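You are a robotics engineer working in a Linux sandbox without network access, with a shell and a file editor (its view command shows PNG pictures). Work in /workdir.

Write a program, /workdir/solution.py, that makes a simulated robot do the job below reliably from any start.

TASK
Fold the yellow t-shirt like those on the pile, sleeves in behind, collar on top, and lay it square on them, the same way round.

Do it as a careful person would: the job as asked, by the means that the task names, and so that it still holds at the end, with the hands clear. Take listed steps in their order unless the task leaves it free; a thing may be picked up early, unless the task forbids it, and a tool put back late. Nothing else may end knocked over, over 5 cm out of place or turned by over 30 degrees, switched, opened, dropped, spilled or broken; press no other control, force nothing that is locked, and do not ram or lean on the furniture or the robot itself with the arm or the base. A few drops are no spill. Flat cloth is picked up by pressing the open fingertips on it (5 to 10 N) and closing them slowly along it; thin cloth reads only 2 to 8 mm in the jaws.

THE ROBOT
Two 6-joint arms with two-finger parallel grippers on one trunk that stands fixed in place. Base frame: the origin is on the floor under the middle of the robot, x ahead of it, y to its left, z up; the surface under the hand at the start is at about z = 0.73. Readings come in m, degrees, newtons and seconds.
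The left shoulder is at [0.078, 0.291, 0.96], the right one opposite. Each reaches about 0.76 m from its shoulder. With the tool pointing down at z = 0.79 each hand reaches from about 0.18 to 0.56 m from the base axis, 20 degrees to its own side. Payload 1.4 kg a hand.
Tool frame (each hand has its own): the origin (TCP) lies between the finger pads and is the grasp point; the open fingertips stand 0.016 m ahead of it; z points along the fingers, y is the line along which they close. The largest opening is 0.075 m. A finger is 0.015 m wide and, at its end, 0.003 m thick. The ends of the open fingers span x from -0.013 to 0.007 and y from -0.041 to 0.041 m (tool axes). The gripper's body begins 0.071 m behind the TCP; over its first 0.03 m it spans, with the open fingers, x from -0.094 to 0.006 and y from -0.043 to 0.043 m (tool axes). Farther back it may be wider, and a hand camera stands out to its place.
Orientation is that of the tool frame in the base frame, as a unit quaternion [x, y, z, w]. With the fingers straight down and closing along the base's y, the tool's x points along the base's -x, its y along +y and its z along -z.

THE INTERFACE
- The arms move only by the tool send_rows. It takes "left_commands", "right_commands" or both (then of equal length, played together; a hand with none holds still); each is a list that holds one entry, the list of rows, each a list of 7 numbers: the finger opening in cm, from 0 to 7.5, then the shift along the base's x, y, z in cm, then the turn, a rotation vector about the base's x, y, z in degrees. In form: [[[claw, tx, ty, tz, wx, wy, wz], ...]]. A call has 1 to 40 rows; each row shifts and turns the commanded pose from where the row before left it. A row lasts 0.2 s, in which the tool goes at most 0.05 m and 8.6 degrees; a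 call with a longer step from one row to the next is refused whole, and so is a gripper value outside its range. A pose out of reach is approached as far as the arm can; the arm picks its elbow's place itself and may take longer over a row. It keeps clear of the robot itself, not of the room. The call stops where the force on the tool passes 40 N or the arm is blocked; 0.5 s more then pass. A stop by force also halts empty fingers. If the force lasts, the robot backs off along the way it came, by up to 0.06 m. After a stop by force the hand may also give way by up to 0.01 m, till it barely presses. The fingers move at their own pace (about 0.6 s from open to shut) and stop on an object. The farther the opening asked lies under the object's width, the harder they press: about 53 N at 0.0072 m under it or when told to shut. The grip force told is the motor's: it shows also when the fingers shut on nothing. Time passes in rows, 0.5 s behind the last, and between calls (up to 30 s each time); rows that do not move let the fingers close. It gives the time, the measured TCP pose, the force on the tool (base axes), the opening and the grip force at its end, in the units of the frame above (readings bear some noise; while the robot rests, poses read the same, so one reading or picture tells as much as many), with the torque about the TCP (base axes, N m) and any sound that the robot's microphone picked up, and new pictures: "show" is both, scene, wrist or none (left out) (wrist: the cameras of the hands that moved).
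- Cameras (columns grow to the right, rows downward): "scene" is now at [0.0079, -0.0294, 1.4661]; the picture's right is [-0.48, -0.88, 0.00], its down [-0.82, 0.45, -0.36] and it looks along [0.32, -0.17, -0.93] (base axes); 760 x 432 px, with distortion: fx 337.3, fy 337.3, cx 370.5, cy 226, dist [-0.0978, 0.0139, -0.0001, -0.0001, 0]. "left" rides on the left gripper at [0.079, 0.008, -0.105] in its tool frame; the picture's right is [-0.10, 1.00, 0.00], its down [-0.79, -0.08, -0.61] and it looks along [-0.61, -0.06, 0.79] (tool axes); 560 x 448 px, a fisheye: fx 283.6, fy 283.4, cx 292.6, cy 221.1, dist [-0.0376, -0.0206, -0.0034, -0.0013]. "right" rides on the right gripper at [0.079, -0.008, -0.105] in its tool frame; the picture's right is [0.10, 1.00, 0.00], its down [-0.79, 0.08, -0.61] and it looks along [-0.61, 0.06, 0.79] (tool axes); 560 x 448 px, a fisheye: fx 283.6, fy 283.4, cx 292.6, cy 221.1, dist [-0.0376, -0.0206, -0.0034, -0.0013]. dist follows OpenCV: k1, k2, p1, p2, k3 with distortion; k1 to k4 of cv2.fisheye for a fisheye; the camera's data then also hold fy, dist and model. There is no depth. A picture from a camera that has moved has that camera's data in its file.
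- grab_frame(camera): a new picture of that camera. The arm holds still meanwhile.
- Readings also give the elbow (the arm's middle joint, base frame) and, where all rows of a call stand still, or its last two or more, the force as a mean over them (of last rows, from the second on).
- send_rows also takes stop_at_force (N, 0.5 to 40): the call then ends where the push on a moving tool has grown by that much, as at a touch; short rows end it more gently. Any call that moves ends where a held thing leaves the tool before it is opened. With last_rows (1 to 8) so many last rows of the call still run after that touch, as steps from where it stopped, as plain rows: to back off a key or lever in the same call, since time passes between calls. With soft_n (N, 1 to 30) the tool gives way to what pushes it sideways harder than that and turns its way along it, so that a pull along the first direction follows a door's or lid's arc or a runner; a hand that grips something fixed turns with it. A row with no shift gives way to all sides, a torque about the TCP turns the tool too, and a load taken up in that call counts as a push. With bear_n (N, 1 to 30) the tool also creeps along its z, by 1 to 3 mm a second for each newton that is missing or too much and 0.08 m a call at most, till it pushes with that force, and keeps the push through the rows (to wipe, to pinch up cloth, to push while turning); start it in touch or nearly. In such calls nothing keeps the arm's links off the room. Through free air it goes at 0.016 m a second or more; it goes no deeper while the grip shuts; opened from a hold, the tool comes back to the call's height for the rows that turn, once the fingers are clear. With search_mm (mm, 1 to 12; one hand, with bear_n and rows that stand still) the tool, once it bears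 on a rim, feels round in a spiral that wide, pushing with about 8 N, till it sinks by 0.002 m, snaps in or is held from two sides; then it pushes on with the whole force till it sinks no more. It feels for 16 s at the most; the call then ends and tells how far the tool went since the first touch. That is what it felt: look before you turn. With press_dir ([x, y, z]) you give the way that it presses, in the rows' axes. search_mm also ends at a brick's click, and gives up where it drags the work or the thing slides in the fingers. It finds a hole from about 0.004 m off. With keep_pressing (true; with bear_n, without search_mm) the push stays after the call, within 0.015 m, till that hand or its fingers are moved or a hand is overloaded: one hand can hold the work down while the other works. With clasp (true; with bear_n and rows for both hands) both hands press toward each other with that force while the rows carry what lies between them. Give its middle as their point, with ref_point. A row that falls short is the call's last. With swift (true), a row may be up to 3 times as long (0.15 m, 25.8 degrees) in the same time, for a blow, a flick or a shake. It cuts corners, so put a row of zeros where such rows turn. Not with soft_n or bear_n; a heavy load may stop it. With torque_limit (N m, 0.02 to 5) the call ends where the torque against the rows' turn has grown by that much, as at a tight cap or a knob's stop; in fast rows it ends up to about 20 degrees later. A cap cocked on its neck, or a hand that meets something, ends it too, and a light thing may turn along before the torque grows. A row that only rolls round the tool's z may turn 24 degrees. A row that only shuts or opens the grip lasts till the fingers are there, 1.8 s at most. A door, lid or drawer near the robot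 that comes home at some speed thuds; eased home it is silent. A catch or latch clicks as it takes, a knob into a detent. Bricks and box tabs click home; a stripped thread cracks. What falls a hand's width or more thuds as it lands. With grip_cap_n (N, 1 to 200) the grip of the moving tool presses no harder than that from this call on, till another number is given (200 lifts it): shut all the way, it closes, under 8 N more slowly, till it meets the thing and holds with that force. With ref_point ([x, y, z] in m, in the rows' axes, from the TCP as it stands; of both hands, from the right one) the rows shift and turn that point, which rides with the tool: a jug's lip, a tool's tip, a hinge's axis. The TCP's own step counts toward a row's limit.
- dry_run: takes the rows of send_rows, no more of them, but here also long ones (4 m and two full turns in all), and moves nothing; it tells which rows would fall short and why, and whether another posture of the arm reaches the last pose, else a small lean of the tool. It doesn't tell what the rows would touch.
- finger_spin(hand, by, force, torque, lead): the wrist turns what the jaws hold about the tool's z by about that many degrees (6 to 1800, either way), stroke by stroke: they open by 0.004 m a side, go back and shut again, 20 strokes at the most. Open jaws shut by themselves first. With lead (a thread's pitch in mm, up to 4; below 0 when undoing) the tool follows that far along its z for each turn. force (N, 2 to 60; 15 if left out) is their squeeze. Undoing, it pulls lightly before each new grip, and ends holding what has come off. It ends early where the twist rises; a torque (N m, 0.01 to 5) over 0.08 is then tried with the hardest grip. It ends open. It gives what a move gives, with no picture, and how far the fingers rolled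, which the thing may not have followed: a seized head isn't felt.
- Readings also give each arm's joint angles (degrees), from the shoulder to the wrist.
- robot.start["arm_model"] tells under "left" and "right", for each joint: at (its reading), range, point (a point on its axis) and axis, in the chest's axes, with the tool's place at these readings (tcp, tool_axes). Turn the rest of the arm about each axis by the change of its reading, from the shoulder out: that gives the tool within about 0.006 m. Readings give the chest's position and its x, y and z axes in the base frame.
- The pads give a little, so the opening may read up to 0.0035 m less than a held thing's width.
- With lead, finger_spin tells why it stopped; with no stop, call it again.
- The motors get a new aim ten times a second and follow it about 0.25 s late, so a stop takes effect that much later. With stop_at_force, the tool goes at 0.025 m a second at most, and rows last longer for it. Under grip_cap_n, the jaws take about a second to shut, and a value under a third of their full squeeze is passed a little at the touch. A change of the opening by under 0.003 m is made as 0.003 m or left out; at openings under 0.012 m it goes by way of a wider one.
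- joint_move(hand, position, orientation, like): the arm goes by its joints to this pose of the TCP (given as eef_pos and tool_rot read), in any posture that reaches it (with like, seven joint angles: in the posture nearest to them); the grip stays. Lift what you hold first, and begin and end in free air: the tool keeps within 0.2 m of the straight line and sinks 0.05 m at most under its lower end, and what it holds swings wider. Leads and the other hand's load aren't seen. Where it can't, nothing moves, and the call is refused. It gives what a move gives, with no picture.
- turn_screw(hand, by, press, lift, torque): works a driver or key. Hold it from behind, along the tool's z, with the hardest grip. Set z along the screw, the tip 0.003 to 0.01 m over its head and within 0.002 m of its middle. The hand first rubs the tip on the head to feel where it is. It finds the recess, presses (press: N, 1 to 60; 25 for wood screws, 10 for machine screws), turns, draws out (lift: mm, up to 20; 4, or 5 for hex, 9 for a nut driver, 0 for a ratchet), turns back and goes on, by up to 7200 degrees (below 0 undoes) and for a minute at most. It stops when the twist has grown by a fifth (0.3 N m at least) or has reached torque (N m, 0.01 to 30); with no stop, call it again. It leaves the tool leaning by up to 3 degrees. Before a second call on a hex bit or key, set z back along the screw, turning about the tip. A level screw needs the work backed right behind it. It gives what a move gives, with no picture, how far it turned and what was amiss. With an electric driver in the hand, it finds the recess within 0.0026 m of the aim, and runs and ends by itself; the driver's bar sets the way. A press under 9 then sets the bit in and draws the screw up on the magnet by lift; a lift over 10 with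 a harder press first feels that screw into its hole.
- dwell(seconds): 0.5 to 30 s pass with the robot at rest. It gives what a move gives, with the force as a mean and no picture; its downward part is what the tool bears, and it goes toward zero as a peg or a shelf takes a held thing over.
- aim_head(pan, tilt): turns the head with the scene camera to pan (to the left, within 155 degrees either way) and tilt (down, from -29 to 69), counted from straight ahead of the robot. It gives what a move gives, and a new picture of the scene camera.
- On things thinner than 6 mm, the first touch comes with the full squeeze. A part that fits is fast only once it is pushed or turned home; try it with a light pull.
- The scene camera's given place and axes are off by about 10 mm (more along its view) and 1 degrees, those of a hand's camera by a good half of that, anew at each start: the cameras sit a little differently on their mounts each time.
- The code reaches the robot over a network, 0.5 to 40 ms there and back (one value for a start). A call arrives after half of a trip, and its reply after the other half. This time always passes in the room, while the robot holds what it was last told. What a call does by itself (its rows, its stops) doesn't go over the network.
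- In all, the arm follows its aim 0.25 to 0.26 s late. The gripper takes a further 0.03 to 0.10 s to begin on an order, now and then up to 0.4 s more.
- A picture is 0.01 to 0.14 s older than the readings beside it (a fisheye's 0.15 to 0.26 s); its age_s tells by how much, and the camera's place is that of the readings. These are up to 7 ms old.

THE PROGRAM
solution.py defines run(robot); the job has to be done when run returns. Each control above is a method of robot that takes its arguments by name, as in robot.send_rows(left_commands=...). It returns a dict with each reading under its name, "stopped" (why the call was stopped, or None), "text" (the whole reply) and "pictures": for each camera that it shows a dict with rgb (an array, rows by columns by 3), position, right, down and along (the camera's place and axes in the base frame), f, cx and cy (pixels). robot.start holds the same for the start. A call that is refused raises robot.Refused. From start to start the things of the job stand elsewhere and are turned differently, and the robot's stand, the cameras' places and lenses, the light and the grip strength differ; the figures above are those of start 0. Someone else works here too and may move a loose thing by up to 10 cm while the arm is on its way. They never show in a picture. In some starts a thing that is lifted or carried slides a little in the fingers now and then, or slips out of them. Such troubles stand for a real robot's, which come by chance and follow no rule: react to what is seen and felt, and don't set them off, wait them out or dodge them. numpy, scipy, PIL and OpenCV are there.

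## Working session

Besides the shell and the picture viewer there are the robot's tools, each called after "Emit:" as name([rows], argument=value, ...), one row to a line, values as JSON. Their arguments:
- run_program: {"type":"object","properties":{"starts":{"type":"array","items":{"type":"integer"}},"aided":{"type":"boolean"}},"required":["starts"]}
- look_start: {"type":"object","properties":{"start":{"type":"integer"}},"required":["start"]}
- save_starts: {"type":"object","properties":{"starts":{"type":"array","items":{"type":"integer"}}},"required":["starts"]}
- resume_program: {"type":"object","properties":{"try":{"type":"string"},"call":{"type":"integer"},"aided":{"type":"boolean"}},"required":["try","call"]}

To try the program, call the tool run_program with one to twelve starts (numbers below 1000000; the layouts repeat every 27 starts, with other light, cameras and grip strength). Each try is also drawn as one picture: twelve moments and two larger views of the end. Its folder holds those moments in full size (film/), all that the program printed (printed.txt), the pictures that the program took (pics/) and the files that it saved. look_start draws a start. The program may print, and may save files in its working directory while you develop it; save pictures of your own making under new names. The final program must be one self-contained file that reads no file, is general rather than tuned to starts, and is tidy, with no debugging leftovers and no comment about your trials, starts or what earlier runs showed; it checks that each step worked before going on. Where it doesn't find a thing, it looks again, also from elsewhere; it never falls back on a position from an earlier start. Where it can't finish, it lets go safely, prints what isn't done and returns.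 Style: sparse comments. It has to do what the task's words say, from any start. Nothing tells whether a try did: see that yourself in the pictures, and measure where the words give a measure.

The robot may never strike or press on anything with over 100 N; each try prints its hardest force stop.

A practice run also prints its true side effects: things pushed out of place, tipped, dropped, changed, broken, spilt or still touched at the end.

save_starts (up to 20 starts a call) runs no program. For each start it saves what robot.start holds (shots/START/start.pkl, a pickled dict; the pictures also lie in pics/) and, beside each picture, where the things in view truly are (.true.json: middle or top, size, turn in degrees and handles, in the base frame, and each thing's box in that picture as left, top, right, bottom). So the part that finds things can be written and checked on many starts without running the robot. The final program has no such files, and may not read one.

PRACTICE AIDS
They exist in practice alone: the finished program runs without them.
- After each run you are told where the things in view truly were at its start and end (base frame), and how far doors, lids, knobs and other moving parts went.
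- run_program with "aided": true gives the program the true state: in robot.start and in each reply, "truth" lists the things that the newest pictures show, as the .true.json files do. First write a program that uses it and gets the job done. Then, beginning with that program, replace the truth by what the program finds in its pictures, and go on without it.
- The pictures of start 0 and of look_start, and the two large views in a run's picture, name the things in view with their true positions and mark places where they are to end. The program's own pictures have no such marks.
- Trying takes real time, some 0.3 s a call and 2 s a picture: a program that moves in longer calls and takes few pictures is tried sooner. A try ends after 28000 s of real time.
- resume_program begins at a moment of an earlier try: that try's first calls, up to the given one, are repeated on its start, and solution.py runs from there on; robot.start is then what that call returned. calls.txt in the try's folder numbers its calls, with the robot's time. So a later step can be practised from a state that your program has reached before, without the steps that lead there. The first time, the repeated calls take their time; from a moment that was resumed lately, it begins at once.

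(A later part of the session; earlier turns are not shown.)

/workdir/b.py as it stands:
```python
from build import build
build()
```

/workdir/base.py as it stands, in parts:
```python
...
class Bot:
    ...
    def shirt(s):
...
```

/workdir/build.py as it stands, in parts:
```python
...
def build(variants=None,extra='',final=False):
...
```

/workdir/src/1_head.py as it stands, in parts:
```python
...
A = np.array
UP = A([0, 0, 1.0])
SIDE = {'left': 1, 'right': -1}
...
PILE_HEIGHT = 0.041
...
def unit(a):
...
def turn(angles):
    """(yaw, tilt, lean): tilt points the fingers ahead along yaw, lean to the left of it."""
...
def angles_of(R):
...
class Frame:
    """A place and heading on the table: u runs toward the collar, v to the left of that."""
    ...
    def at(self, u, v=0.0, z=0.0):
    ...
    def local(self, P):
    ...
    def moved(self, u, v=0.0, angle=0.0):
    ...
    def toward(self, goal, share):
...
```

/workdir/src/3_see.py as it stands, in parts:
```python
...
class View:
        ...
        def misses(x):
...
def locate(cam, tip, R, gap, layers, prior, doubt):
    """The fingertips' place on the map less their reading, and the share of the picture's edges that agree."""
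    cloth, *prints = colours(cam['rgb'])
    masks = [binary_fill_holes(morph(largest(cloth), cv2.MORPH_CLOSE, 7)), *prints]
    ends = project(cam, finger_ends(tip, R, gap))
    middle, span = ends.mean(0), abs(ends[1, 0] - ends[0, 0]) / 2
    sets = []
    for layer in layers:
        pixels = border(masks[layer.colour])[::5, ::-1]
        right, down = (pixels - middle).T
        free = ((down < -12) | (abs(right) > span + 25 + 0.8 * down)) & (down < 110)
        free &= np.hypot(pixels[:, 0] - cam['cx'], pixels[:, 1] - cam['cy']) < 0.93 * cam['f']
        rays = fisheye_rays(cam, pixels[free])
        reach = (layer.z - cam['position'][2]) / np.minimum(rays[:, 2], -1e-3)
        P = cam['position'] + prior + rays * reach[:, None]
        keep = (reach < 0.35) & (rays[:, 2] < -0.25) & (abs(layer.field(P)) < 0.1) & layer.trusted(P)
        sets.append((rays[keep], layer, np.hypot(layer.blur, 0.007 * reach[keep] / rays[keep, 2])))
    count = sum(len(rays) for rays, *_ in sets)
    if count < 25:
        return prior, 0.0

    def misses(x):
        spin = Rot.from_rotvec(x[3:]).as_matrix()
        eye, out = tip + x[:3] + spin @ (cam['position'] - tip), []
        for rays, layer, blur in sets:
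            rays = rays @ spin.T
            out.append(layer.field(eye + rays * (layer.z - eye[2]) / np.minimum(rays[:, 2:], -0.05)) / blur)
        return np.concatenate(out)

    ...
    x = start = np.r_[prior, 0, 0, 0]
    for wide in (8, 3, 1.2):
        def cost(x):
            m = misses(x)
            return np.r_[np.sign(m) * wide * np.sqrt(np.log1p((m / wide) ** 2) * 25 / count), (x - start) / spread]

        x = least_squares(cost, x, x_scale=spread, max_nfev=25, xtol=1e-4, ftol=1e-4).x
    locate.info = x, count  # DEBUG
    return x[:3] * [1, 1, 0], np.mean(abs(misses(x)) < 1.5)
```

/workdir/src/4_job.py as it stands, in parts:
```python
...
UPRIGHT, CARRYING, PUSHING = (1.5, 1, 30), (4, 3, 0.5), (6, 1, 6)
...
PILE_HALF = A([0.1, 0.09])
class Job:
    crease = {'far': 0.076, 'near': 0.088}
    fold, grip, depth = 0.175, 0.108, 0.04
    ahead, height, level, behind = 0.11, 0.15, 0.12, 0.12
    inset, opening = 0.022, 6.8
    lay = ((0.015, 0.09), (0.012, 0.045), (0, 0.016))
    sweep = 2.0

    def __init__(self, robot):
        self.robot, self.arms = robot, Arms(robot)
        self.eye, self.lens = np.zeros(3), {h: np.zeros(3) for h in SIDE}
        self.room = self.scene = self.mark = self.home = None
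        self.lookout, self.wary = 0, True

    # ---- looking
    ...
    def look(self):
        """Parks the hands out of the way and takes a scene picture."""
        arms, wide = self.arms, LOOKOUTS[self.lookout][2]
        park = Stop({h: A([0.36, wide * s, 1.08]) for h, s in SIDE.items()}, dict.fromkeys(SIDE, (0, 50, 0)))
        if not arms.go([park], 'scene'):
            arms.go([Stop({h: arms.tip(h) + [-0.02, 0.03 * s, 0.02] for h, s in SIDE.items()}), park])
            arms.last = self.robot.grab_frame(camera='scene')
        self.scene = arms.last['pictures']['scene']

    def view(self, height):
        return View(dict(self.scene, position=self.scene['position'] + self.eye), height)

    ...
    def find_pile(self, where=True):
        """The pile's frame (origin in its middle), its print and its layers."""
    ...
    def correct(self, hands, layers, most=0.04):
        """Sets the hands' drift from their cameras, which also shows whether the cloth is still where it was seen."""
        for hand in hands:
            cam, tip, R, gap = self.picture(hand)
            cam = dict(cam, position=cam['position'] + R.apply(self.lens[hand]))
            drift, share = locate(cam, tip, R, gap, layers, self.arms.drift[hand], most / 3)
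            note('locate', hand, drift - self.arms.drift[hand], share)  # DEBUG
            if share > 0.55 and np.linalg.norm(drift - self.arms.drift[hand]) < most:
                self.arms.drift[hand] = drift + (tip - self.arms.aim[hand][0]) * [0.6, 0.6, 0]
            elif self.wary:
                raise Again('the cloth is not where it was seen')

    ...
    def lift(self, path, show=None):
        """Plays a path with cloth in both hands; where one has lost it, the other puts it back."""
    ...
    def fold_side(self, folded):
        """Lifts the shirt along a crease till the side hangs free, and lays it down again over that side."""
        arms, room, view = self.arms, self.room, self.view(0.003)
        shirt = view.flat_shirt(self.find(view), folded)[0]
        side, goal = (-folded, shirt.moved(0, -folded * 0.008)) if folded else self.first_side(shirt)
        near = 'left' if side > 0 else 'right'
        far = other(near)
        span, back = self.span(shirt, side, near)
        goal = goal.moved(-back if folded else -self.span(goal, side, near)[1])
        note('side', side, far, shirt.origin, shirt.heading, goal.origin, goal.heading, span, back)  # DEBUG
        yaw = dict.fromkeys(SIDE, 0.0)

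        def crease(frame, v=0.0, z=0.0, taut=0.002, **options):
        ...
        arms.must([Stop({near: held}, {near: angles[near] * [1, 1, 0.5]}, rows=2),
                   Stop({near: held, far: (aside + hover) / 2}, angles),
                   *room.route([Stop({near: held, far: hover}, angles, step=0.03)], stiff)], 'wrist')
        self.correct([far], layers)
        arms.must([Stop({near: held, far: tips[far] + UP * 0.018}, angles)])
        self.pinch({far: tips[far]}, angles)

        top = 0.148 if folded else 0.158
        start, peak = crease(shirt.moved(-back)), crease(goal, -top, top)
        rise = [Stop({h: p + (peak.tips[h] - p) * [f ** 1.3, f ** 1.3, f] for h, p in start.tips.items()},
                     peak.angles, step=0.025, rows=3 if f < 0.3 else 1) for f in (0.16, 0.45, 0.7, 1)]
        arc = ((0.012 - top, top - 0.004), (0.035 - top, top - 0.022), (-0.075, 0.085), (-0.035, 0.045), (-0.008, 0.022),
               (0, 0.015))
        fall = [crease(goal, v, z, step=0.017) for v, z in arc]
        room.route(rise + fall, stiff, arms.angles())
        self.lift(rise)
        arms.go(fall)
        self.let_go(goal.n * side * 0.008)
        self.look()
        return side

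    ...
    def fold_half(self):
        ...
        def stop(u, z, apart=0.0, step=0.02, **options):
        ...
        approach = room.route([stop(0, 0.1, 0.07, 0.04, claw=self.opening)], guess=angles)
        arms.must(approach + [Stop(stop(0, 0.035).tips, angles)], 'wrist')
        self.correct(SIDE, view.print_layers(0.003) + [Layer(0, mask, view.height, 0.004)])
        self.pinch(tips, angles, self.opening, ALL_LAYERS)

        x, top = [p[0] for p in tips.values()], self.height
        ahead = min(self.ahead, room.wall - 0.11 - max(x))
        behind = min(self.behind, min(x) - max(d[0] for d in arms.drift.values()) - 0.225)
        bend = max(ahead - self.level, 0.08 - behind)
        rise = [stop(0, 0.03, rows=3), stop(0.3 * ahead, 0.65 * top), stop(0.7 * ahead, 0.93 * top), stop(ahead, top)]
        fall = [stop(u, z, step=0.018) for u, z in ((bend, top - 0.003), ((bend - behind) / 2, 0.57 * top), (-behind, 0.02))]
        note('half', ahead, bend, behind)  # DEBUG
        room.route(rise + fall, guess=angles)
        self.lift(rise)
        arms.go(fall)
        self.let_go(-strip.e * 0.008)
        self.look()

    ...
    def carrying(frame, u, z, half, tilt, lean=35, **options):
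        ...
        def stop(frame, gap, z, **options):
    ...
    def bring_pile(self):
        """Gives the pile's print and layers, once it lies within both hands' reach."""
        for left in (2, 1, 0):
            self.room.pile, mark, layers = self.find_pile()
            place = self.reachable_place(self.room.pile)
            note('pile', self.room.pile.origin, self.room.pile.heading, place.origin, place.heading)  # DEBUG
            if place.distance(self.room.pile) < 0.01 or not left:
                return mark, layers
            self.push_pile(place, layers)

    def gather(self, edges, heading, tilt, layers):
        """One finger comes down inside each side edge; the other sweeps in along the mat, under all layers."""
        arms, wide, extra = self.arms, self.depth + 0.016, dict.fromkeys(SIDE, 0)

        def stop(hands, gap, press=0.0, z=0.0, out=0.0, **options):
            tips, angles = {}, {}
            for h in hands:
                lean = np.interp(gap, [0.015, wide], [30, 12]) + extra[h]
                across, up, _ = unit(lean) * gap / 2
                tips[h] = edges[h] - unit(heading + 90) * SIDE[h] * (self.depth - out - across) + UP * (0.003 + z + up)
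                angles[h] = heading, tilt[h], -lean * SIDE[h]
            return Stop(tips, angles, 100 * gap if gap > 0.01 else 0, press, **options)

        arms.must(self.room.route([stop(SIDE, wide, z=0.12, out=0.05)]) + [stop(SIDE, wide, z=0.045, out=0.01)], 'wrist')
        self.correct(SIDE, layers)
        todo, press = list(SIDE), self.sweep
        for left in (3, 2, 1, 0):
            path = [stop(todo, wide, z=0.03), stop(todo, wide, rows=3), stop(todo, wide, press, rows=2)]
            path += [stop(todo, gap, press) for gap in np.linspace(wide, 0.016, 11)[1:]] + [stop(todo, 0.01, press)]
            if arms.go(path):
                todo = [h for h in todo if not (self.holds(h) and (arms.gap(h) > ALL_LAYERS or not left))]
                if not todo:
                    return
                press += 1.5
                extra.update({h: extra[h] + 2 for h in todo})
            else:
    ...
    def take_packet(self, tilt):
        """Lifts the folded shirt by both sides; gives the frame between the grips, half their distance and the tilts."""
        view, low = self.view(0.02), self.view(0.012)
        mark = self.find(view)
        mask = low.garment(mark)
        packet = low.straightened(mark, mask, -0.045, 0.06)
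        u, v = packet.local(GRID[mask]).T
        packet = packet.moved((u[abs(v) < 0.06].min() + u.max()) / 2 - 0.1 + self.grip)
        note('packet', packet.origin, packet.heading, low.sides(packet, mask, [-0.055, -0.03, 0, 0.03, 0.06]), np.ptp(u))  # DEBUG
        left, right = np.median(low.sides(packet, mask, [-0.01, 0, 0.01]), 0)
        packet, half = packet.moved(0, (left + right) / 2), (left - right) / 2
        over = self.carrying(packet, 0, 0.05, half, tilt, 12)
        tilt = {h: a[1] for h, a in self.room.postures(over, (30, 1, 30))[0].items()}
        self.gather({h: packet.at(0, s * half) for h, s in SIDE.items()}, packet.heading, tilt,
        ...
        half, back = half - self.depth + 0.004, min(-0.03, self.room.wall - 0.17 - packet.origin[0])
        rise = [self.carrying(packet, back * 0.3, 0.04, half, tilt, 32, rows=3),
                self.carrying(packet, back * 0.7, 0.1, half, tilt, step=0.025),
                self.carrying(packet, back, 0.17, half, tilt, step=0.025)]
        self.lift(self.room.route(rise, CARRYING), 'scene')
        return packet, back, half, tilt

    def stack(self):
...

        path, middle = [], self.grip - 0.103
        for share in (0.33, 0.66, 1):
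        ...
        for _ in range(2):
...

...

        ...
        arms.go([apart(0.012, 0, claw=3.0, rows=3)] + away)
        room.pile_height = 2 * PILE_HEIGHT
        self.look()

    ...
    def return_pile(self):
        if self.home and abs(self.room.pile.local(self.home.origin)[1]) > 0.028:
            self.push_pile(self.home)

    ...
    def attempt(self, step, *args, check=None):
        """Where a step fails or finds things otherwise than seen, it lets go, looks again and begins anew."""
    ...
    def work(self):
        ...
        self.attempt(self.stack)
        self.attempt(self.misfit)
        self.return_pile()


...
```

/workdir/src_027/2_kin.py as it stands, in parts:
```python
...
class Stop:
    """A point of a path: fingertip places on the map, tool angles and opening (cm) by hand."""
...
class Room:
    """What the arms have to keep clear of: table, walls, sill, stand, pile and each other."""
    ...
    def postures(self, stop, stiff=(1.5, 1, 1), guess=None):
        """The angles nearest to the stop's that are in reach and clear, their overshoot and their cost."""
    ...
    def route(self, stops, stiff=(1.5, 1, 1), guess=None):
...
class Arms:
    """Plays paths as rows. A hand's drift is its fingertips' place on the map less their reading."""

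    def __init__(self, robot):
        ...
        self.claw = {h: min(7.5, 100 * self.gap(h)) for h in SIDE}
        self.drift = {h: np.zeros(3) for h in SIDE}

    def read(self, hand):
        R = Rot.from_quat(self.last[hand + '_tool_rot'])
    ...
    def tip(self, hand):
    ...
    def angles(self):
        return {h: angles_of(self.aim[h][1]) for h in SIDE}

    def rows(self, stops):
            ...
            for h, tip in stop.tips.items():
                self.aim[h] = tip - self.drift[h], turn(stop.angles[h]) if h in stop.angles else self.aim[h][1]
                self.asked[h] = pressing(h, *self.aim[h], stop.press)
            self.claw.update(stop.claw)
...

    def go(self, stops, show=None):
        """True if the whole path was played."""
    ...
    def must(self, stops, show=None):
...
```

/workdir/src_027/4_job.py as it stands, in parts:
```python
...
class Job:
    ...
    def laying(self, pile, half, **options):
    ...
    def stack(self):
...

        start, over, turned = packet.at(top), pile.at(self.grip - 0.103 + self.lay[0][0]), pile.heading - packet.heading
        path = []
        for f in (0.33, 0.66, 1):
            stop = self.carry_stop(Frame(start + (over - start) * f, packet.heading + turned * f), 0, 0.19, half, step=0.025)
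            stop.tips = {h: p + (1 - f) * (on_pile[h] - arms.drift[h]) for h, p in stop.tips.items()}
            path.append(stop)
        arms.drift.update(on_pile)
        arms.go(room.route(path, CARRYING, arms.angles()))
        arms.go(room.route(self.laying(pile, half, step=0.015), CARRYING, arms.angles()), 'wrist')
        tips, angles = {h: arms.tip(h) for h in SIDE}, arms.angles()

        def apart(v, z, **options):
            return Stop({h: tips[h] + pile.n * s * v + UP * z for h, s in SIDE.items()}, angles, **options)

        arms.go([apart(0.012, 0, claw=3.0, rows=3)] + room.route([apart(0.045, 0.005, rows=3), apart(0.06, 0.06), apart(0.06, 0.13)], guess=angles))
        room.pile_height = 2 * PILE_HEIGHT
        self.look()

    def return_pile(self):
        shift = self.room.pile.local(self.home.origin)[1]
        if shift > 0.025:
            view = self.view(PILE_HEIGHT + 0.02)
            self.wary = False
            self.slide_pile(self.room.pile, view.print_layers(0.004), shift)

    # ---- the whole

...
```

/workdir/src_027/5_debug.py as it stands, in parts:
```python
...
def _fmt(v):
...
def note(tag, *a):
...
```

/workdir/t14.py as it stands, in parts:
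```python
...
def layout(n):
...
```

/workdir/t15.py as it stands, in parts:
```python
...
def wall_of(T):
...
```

View /workdir/v/b.png

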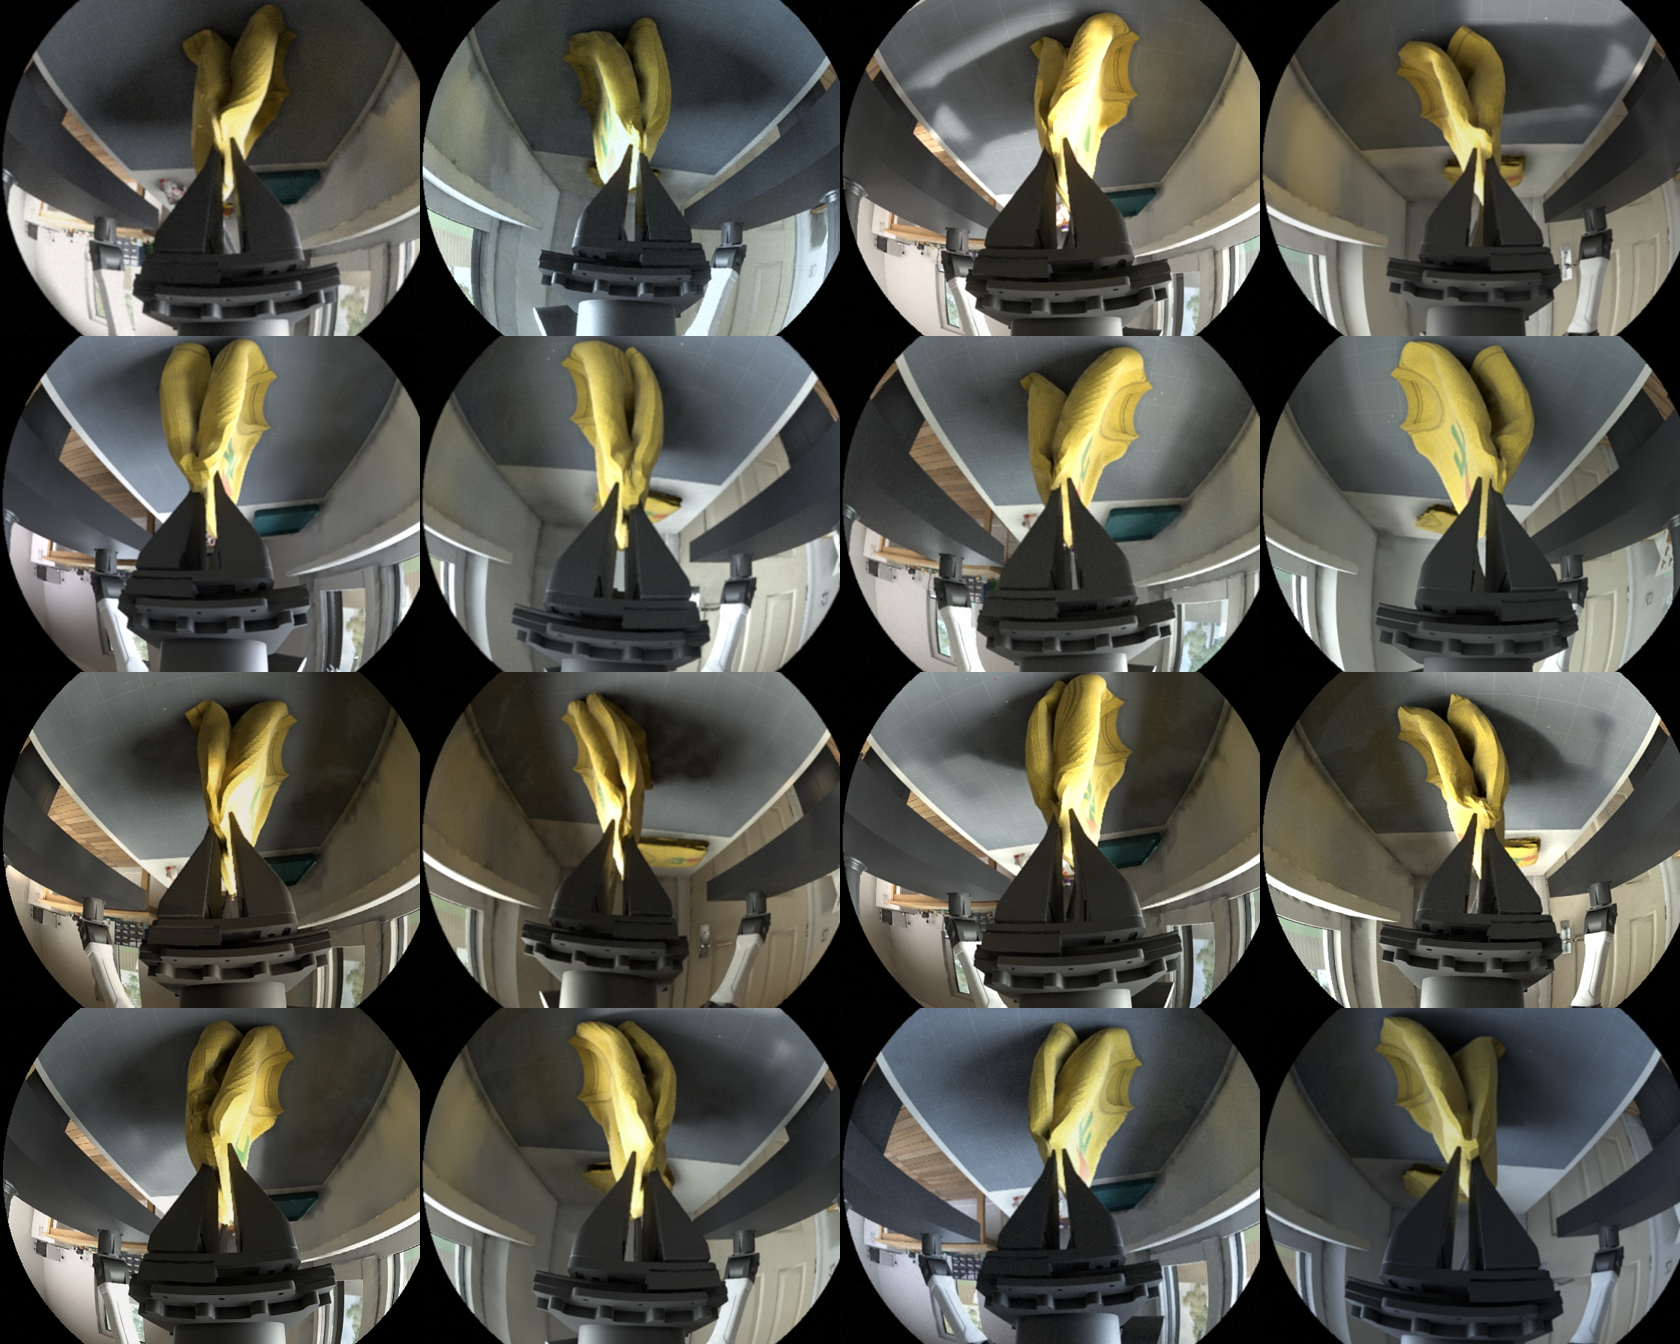

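```bash
cd /workdir && cp -r src src_029 && python3 - <<'E'
import re
def sub(f,a,b,n=1):
    t=open(f).read(); assert t.count(a)>=1,(f,a); open(f,'w').write(t.replace(a,b) if n==0 else t.replace(a,b,n))
K,S,J='src/2_kin.py','src/3_see.py','src/4_job.py'
sub(K,'''    """Plays paths as rows. A hand's drift is its fingertips' place on the map less their reading."""
''','''    """Plays paths as rows. A hand's drift is its fingertips' place on the map less their reading; its skew is the same for its lean."""
''')
sub(K,'''        self.drift = {h: np.zeros(3) for h in SIDE}

    def read''','''        self.drift, self.skew = {h: np.zeros(3) for h in SIDE}, dict.fromkeys(SIDE, 0.0)

    def read''')
sub(K,'''        return {h: angles_of(self.aim[h][1]) for h in SIDE}''','''        return {h: angles_of(self.aim[h][1]) + [0, 0, self.skew[h]] for h in SIDE}''')
sub(K,'''                self.aim[h] = tip - self.drift[h], turn(stop.angles[h]) if h in stop.angles else self.aim[h][1]
''','''                R = turn(np.subtract(stop.angles[h], (0, 0, self.skew[h]))) if h in stop.angles else self.aim[h][1]
                self.aim[h] = tip - self.drift[h], R
''')
sub(S,'''    """The fingertips' place on the map less their reading, and the share of the picture's edges that agree."""
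''','''    """The fingertips' place and lean on the map less their readings, and the share of the picture's edges that agree."""
    prior = prior * [1, 1, 0]
''')
sub(S,'return prior, 0.0\n','return prior, 0.0, 0.0\n')
sub(S,'''    return x[:3] * [1, 1, 0], np.mean(abs(misses(x)) < 1.5)''','''    return x[:3], angles_of(Rot.from_rotvec(x[3:]) * R)[2] - angles_of(R)[2], np.mean(abs(misses(x)) < 1.5)''')
sub(J,'''            drift, share = locate(''','''            drift, skew, share = locate(''')
sub(J,'''                self.arms.drift[hand] = drift + (tip - self.arms.aim[hand][0]) * [0.6, 0.6, 0]
''','''                self.arms.drift[hand] = drift * [1, 1, self.trust] + (tip - self.arms.aim[hand][0]) * [0.6, 0.6, 0]
                self.arms.skew[hand] = skew * self.trust
''')
sub(J,'''        self.scene = arms.last['pictures']['scene']

    def view''','''        self.scene = arms.last['pictures']['scene']
        arms.skew = dict.fromkeys(SIDE, 0.0)

    def view''')
sub(J,'''    ahead, height, level, behind = 0.11, 0.15, 0.12, 0.12
''','''    ahead, height, level, behind = 0.13, 0.16, 0.04, 0.12
    trust, over, leans = 0.9, 0.025, (20, 12)
''')
sub(J,'''    lay = ((0.015, 0.09), (0.012, 0.045), (0, 0.016))''','''    lay = ((-0.04, 0.11), (-0.015, 0.06), (0, 0.036), (0, 0.022))''')
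sub(J,'shirt.moved(0, -folded * 0.008))','shirt.moved(0, -folded * max(0.008, self.over)))')
sub(J,'crease(goal, -top, top)','crease(goal, -top - self.over, top)')
sub(J,'''        arc = ((0.012 - top, top - 0.004), (0.035 - top, top - 0.022), (-0.075, 0.085), (-0.035, 0.045), (-0.008, 0.022),
               (0, 0.015))
        fall = [crease(goal, v, z, step=0.017) for v, z in arc]
''','''        arc = ((0.012 - top, top - 0.004), (0.035 - top, top - 0.022), (-0.075, 0.085), (-0.035, 0.045), (-0.008, 0.022))
        fall = [crease(goal, v - self.over, z, step=0.017) for v, z in arc] + [crease(goal, 0, 0.015, step=0.017)]
''')
sub(J,'''        bend = max(ahead - self.level, 0.08 - behind)
''','''        bend = ahead - self.level
''')
sub(J,'np.interp(gap, [0.015, wide], [30, 12])','np.interp(gap, [0.015, wide], self.leans)')
E
grep -n "def effort" -A110 src/4_job.py | head -5; python3 - <<'E'
import sys; sys.path.insert(0,'/workdir')
exec(open('/workdir/t15.py').read().split('if __name__')[0]) if False else None
E
cat t15.py | head -30; cat t18.py
```

```text
299:    def effort(self, pile):
300-        """How awkward it is for both hands to stand over a pile here, and the tilts that they need for it."""
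301-        room, level = Room(self.arms.drift, self.room.wall, pile), dict.fromkeys(SIDE, 12)
302-        high, low = (room.postures(self.carrying(pile, u, PILE_HEIGHT + z, 0.055, level), (3, 1.2, 0.7))
303-                     for u, z in ((0.015, 0.09), (0.005, 0.016)))
from t14 import *
from multiprocessing import Pool
def wall_of(T):
    for t in T:
        if t['name']=='checked towel': return round(t['centre'][0]+0.386,3)
        if t['name']=='teal tray': return t['centre'][0]+0.12
        if 'window handle' in t['name']: return t['centre'][0]-0.037
    return 0.642
def ok(room,P,lean,tilt):
    room.pile=P; res=[]
    for u,z in ((0.009,0.016),(0.02,0.09)):
        st=Stop({h:P.at(u,s*0.055,PILE_HEIGHT+z) for h,s in SIDE.items()},{h:(P.heading,12,-s*35) for h,s in SIDE.items()})
        a,o,c=room.postures(st,(4,1.2,0.7)); res.append(a)
        if o>0.003 or a['right'][2]>lean+(z>0.05)*8 or max(a['right'][1],a['left'][1])>tilt+(z>0.05)*5 or max(abs(a[h][0]-P.heading) for h in SIDE)>6 or a['left'][2]>-10: return None
    return res[0]
def f(n):
    p,s,T=layout(n); P=Frame(p[0]['centre'],p[0]['yaw']+90); w=wall_of(T); room=Room({h:np.zeros(3) for h in SIDE},w,P); out='%2d %s %d wall %.3f:'%(n,P.origin[:2],P.heading,w)
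    for ang in (0,15,25):
        for d in np.arange(0,0.26,0.02):
            a=ok(room,P.moved(-d*np.sin(np.radians(ang)),-d*np.cos(np.radians(ang))),60,36)
            if a: break
        out+=' %d:%.2f'%(ang,d)
        if not d: out+=' '+S._fmt({h:v.round() for h,v in a.items()}); break
    return out
if __name__=='__main__': print(*Pool(2).map(f,range(27)),sep='\n')
from t15 import *
S.note=lambda *a:None
def eff(P,w,dr):
    room=Room({h:np.array(dr) for h in SIDE},w,P); out=[]
    for u,z in ((0.0,0.1),(-0.045,0.025)):
        a,o,c=room.postures(Job.carrying(P,u,PILE_HEIGHT+z,0.055,dict.fromkeys(SIDE,15)),(3,1.0,0.8)); out.append((c,{h:(v-[P.heading,0,0]).round().astype(int) for h,v in a.items()}))
    return max(o[0] for o in out),out
def f(n):
    p,s,T=layout(n); P=Frame(p[0]['centre'],p[0]['yaw']+90); w=wall_of(T); out='%2d (%.3f %.3f) %d w%.3f'%(n,*P.origin[:2],P.heading,w)
    e0,o=eff(P,w,[0.005,0,0]); out+=' e%d '%e0
    for d in np.arange(0,0.26,0.02):
        e,o=eff(P.moved(0,-d),w,[0.005,0,0])
        if e<420: break
    return out+'d %.2f e%d '%(d,e)+' | '.join(S._fmt(q[1]) for q in o) if e0>120 else out
print(*Pool(2).map(f,range(27)),sep='\n')
```

```bash
cd /workdir && python3 - <<'E'
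t=open('src/4_job.py').read()
a=t.index('    def effort(self, pile):'); b=t.index('    def gather(self')
t=t[:a]+'''    def laying(self, pile, half, tilt):
        return [self.carrying(pile, self.grip - 0.103 + u, PILE_HEIGHT + z, half, tilt, step=0.015) for u, z in self.lay]

    def effort(self, pile):
        """How awkward it is for both hands to stand over a pile here, and the tilts that they need for it."""
        room, path = Room(self.arms.drift, self.room.wall, pile), self.laying(pile, 0.055, dict.fromkeys(SIDE, 12))
        high, low = (room.postures(stop, (3, 1.2, 0.7)) for stop in (path[1], path[-1]))
        return max(high[2], low[2]), {h: min(a[1], 28) for h, a in low[0].items()}

    def shortfall(self, pile):
        """How far the pile has to come to the right for the right hand to reach over it, short of the folded shirt."""
        packet = self.cloth(0.015)[1].max()
        corners = PILE_HALF * [[1, -1], [-1, -1]]
        efforts = []
        for d in (0, *np.arange(0.03, 0.21, 0.015)):
            place = pile.moved(0, -d)
            if d and min(self.mark.local(place.at(*c))[1] for c in corners) < packet + 0.04:
                break
            efforts.append((self.effort(place)[0] + 4000 * d, d))
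            if efforts[-1][0] - 4000 * d < (500 if d else 1500 if self.home else 700):
                break
        note('effort', A(efforts).T)  # DEBUG
        return min(efforts)[1]

    def push_pile(self, shift, layers=None):
        """Slides the pile sideways by its foot, with both fingertips of the left hand."""
        arms, room, pile, side = self.arms, self.room, self.room.pile, -np.sign(shift)

        def stop(gap, z, **options):
            pose = Stop({'left': room.pile.at(0, side * (PILE_HALF[1] + gap), z)},
                        {'left': (pile.heading + 90 * side, -12, 0)}, 7.5, **options)
            return room.route([pose], PUSHING)[0]

        arms.must([stop(0.045, 0.15), stop(0.04, 0.06)], layers and 'wrist')
        if layers:
            self.correct(['left'], layers)
        self.home = self.home or pile
        low = 0.01 - np.clip(arms.read('left')[0][2] - arms.aim['left'][0][2], -0.012, 0.008)
        path = [stop(0.03, low, step=0.02)]
        for share in (0, 0.5, 1):
            room.pile = pile.moved(0, shift * share)
            path.append(stop(-0.005, low, step=0.012))
        arms.go(path)
        arms.go([stop(0.025, 0.02, step=0.02), stop(0.04, 0.15)])
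        self.look()

    def bring_pile(self):
        """Gives the pile's print and layers, once it lies within both hands' reach."""
        for left in (2, 1, 0):
            self.room.pile, mark, layers = self.find_pile()
            shift = self.shortfall(self.room.pile) if left else 0
            note('pile', self.room.pile.origin, self.room.pile.heading, shift)  # DEBUG
            if not shift:
                return mark, layers
            self.push_pile(-shift, layers)

'''+t[b:]
def sub(a,b):
    global t
    assert a in t,a; t=t.replace(a,b,1)
sub('for left in (3, 2, 1, 0):\n            path = [stop(todo','for left in (2, 1, 0):\n            path = [stop(todo')
sub('''                self.carrying(packet, back, 0.17, half, tilt, step=0.025)]''','''                self.carrying(packet, back, self.clear, half, tilt, step=0.025)]''')
sub('''half, tilt, 32, rows=3)''','''half, tilt, 30, rows=3)''')
sub('''    sweep = 2.0''','''    sweep, clear, taco = 2.0, 0.17, 0''')
a=t.index("        path, middle = [], self.grip - 0.103"); b=t.index("        room.pile_height = 2 * PILE_HEIGHT")
t=t[:a]+'''        path = []
        for share in (0.33, 0.66, 1):
            frame = packet.moved(back).toward(pile.moved(self.grip - 0.103 + self.lay[0][0]), share)
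            path.append(self.carrying(frame, 0, self.clear, half - self.taco, tilt, step=0.025))
            path[-1].tips = {h: p + (1 - share) * (on_pile[h] - arms.drift[h]) for h, p in path[-1].tips.items()}
        arms.drift.update(on_pile)
        arms.skew = dict.fromkeys(SIDE, 0.0)
        path += self.laying(pile, half - self.taco, tilt)[:-1] + self.laying(pile, half, tilt)[-1:]
        room.route(path, CARRYING, arms.angles())
        arms.go(path[:4], 'both')  # DEBUG
        path = path[4:]  # DEBUG
        for _ in range(2):
            if arms.go(path, 'wrist'):
                break
            path = path[-2:]
        tips, angles = {h: arms.tip(h) for h in SIDE}, arms.angles()

        def apart(v, z, **options):
            """The lower fingers keep their height as they open."""
            return Stop({h: tips[h] + pile.n * s * v + UP * (z + 0.012 * abs(unit(angles[h][2])[1])) for h, s in SIDE.items()},
                        angles, **options)

        away = room.route([apart(0.045, 0.002, rows=3), apart(0.06, 0.05), apart(0.06, 0.11)], guess=angles)
        arms.go([apart(0.012, 0, claw=3.0, rows=3)] + away)
'''+t[b:]
sub('''        if self.home and abs(self.room.pile.local(self.home.origin)[1]) > 0.028:
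            self.push_pile(self.home)''','''        shift = self.room.pile.local(self.home.origin)[1] if self.home else 0
        if abs(shift) > 0.03:
            self.push_pile(shift - 0.01 * np.sign(shift))''')
sub('''        self.attempt(self.misfit)
        self.return_pile()''','''        self.return_pile()
        self.attempt(self.misfit)''')
sub('''        self.lift(self.room.route(rise, CARRYING), 'scene')''','''        self.lift(self.room.route(rise, CARRYING), 'both')''')
open('src/4_job.py','w').write(t)
E
cat > t19.py <<'E'
from t15 import *
import sys
class J(Job):
    def __init__(s,w): s.arms=type('a',(),{'drift':{h:np.array([0.0,0,0]) for h in SIDE}}); s.room=Room(s.arms.drift,w,Frame((0,0),0)); s.home=None; s.mark=Frame((0.4,0),0)
    def cloth(s,h): return np.array([[0],[0.09]])
S.note=lambda *a:None
V={'M':dict(grip=0.11),'N':dict(grip=0.06,lay=((.085,.13),(.05,.09),(.015,.045),(0,.022)))}
def f(n):
    p,s,T=layout(n); P=Frame(p[0]['centre'],p[0]['yaw']+90); out='%2d (%.3f %.3f) %3d w%.3f'%(n,*P.origin[:2],P.heading,wall_of(T))
    for k,v in V.items():
        j=J(wall_of(T)); j.__dict__.update(v); j.mark=Frame((0.35,min(0,P.origin[1]-0.29)),0); d=j.shortfall(P); q=P.moved(0,-d); e,tilt=j.effort(q); j.room.pile=q
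        a=j.room.route(j.laying(q,0.055,tilt),CARRYING)
        out+=' | %s e%5d d %.3f e%4d '%(k,j.effort(P)[0],d,e)+' '.join(S._fmt({h:(v-[q.heading,0,0]).round().astype(int) for h,v in b.angles.items()}) for b in (a[0],a[-1]))
    return out
print(*Pool(2).map(f,range(27)),sep='\n')
E
python3 b.py && cd /workdir && time python3 t19.py; rm -f log.txt
```

```text
 0 (0.483 0.358)  16 w0.642 | M e 1158 d 0.030 e 943 l[0,13,-35] r[0,29,58] l[0,14,-35] r[-4,39,61] | N e  949 d 0.030 e 676 l[0,12,-35] r[-13,48,65] l[0,12,-35] r[0,27,54]
 1 (0.499 0.364) -27 w0.743 | M e  264 d 0.000 e 264 l[0,19,-18] r[0,15,58] l[0,19,-17] r[0,15,60] | N e 1980 d 0.030 e 229 l[8,29,-28] r[0,13,54] l[0,11,-27] r[0,13,48]
 2 (0.348 0.448)   7 w0.692 | M e  624 d 0.000 e 624 l[0,12,3] r[0,29,58] l[0,12,3] r[-2,31,73] | N e  473 d 0.000 e 473 l[0,13,3] r[-6,30,84] l[0,13,3] r[0,20,63]
 3 (0.376 0.347)   5 w0.642 | M e   32 d 0.000 e  32 l[0,12,-29] r[0,15,41] l[0,12,-29] r[0,16,45] | N e   46 d 0.000 e  46 l[0,12,-29] r[0,13,61] l[0,12,-29] r[0,12,49]
 4 (0.351 0.290)   8 w0.642 | M e    0 d 0.000 e   0 l[0,12,-35] r[0,12,35] l[0,12,-35] r[0,12,35] | N e    0 d 0.000 e   0 l[0,12,-35] r[0,12,45] l[0,12,-35] r[0,12,35]
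 5 (0.356 0.284) -13 w0.693 | M e    0 d 0.000 e   0 l[0,12,-35] r[0,12,35] l[0,12,-35] r[0,12,35] | N e    0 d 0.000 e   0 l[0,12,-35] r[0,12,35] l[0,12,-35] r[0,12,34]
 6 (0.408 0.450)   6 w0.643 | M e15885 d 0.045 e 485 l[0,12,-12] r[0,29,54] l[0,12,-11] r[-1,30,67] | N e 4353 d 0.045 e 416 l[0,12,-11] r[-5,29,83] l[0,12,-12] r[0,20,74]
 7 (0.512 0.317) -14 w0.742 | M e  151 d 0.000 e 151 l[0,17,-32] r[0,17,49] l[0,17,-28] r[0,17,53] | N e  209 d 0.000 e 209 l[0,16,6] r[0,15,66] l[0,12,-26] r[0,14,46]
 8 (0.388 0.383)  23 w0.642 | M e  580 d 0.000 e 580 l[0,12,-22] r[0,29,52] l[0,12,-18] r[-2,33,70] | N e  541 d 0.000 e 541 l[0,12,-14] r[-7,36,82] l[0,12,-23] r[0,23,59]
 9 (0.529 0.250)  16 w0.692 | M e  441 d 0.000 e 441 l[0,12,-35] r[0,29,47] l[0,12,-35] r[-2,33,56] | N e  556 d 0.000 e 556 l[0,12,-35] r[-11,45,51] l[0,12,-35] r[0,24,47]
10 (0.394 0.407)  -6 w0.642 | M e  159 d 0.000 e 159 l[0,11,-10] r[0,18,53] l[0,12,-12] r[0,18,58] | N e  161 d 0.000 e 161 l[0,10,-14] r[-1,17,68] l[0,11,-9] r[0,15,54]
11 (0.422 0.313)  15 w0.692 | M e  131 d 0.000 e 131 l[0,12,-35] r[0,22,41] l[0,12,-35] r[0,22,50] | N e  149 d 0.000 e 149 l[0,12,-35] r[-2,19,77] l[0,12,-35] r[0,15,42]
12 (0.414 0.509) -20 w0.642 | M e136549 d 0.075 e 249 l[0,13,1] r[0,15,64] l[0,13,-4] r[0,15,66] | N e127242 d 0.075 e 273 l[0,11,-10] r[0,13,68] l[0,11,2] r[0,13,64]
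13 (0.394 0.434) -31 w0.692 | M e  291 d 0.000 e 291 l[1,13,4] r[0,10,66] l[0,13,-8] r[0,10,64] | N e  371 d 0.000 e 371 l[0,13,-11] r[0,3,63] l[1,12,6] r[0,2,69]
14 (0.381 0.391) -25 w0.692 | M e   38 d 0.000 e  38 l[-1,9,-17] r[0,12,49] l[0,12,-21] r[0,12,46] | N e   58 d 0.000 e  58 l[0,12,-18] r[0,7,51] l[0,12,-14] r[0,7,47]
15 (0.364 0.475)   2 w0.742 | M e17475 d 0.045 e 319 l[0,12,-3] r[0,24,55] l[0,12,-3] r[0,24,65] | N e 4972 d 0.030 e 426 l[0,11,1] r[-5,27,84] l[0,12,2] r[0,19,63]
16 (0.321 0.321)   8 w0.692 | M e    0 d 0.000 e   0 l[0,12,-35] r[0,12,35] l[0,12,-35] r[0,12,35] | N e   94 d 0.000 e  94 l[0,3,-35] r[0,12,46] l[0,3,-23] r[0,12,35]
17 (0.493 0.470) -10 w0.742 | M e160523 d 0.090 e 371 l[0,12,-20] r[0,24,58] l[0,12,-22] r[0,24,67] | N e114866 d 0.090 e 381 l[1,18,-10] r[-2,21,80] l[0,12,-19] r[0,17,58]
18 (0.346 0.380)  16 w0.693 | M e  157 d 0.000 e 157 l[0,12,-20] r[0,22,45] l[0,12,-18] r[0,22,54] | N e  170 d 0.000 e 170 l[0,5,-14] r[-2,19,78] l[0,5,-19] r[0,16,59]
19 (0.468 0.353)   6 w0.642 | M e  393 d 0.000 e 393 l[0,15,-30] r[0,28,50] l[0,15,-30] r[-1,29,62] | N e  360 d 0.000 e 360 l[0,12,-29] r[-5,28,82] l[0,12,-30] r[0,20,54]
20 (0.316 0.335)  11 w0.642 | M e    2 d 0.000 e   2 l[0,12,-33] r[0,13,35] l[0,12,-32] r[0,13,38] | N e   97 d 0.000 e  97 l[0,4,-30] r[0,13,52] l[0,3,-22] r[0,12,35]
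21 (0.376 0.265)  27 w0.642 | M e   46 d 0.000 e  46 l[0,12,-35] r[0,19,35] l[0,12,-35] r[0,19,42] | N e   67 d 0.000 e  67 l[0,12,-35] r[-2,15,79] l[0,12,-35] r[0,12,35]
22 (0.511 0.274)  32 w0.742 | M e 1151 d 0.000 e1151 l[0,12,-35] r[-3,33,72] l[0,12,-35] r[-8,45,64] | N e 1117 d 0.000 e1117 l[0,12,-35] r[-12,51,80] l[0,12,-35] r[-2,33,60]
23 (0.396 0.335)  -2 w0.642 | M e   13 d 0.000 e  13 l[0,12,-33] r[0,14,39] l[0,12,-35] r[0,14,42] | N e   23 d 0.000 e  23 l[0,12,-35] r[0,12,55] l[0,12,-33] r[0,12,35]
24 (0.551 0.469)   2 w0.692 | M e372005 d 0.195 e 664 l[0,28,-35] r[0,28,49] l[0,30,-38] r[-2,33,57] | N e303118 d 0.195 e 555 l[2,35,-11] r[-9,40,61] l[0,16,-24] r[0,20,53]
25 (0.331 0.464) -12 w0.642 | M e  305 d 0.000 e 305 l[0,12,10] r[5,8,82] l[0,11,6] r[0,18,69] | N e 7630 d 0.105 e 314 l[0,12,-30] r[0,-6,48] l[0,11,-21] r[-2,-9,36]
26 (0.273 0.429)   7 w0.642 | M e  201 d 0.000 e 201 l[0,3,-1] r[4,6,61] l[0,2,0] r[0,13,56] | N e 1171 d 0.045 e 422 l[0,3,-14] r[-1,-4,73] l[0,3,-15] r[1,-8,62]
real	0m46.607s
user	1m10.300s
sys	0m0.219s
```

```bash
cd /workdir && cat > b2.py <<'E'
from build import build
M=dict(grip=.11)
N=dict(grip=.06,clear=.2,lay=((.085,.13),(.05,.09),(.015,.045),(0,.022)))
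P=dict(grip=.08,clear=.19,lay=((.05,.12),(.035,.085),(.012,.045),(0,.022)))
T=dict(grip=.095,taco=.015,lay=((-.012,.11),(-.008,.06),(0,.036),(0,.022)))
H2=dict(ahead=.15,height=.155,level=.09)
O=dict(over=.04); L=dict(leans=(26,12))
build({3:{**M},4:{**N,**H2},5:{**P,**O},7:{**T,**H2,**L},10:{**N,**L},14:{**M,**H2,**O},16:{**T},18:{**P,**H2},19:{**N,**O},20:{**T,**L},21:{**P,**L},2:{**M,**H2}})
E
python3 b2.py && python3 fake.py 14 3 | cut -c1-200
```

```text
14
cpu 5.3
  #top [-0.036,-0.015] 5.667
  #lens l[0.0,0.0,0.0] r[0.0,0.0,0.0]
  #side 1 right [0.208,-0.052,0.73] 1.179 [0.21,0.0,0.73] 0.000 n0.030 f0.350 0
  #beyond 0.000
  #side -1 left [0.228,0.028,0.73] -2.540 [0.226,-0.012,0.73] -2.540 n0.028 f0.350 0
  #beyond 0.000
  #strip [0.412,0.011,0.73] -2.795 [[0.077,-0.083],[0.083,-0.085],[0.089,-0.087],[0.09,-0.091],[0.093,-0.097]]
  #half 0.150 0.060 0.120
  #length 0.218
  #effort [[88.074],[0.0]]
  #pile [0.408,0.392,0.73] -26.736 0
  #packet [0.34,0.013,0.73] -1.091 [[0.094,-0.09],[0.091,-0.093],[0.095,-0.095],[0.098,-0.098],[0.096,-0.098]] 0.214
  #pile print 0.000 0.000
  #top [-0.036,-0.015] 5.667
3
cpu 4.8
  #top [-0.041,-0.011] 4.210
  #lens l[0.0,0.0,0.0] r[0.0,0.0,0.0]
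  #side 1 right [0.195,-0.061,0.73] 2.127 [0.185,0.0,0.73] 0.000 n0.044 f0.333 0
  #beyond 0.000
  #side -1 left [0.212,0.025,0.73] -1.152 [0.196,0.0,0.73] -1.152 n0.041 f0.330 0.015
  #beyond 0.000
  #strip [0.4,0.01,0.73] -0.525 [[0.081,-0.083],[0.086,-0.087],[0.092,-0.092],[0.093,-0.095],[0.094,-0.092]]
  #half 0.126 0.086 0.120
  #length 0.215
  #effort [[29.985],[0.0]]
  #pile [0.369,0.35,0.73] 4.529 0
  #packet [0.324,0.01,0.73] 1.055 [[0.093,-0.093],[0.091,-0.093],[0.096,-0.096],[0.098,-0.098],[0.101,-0.097]] 0.217
  #pile print 0.000 0.000
  #top [-0.041,-0.011] 4.210
```

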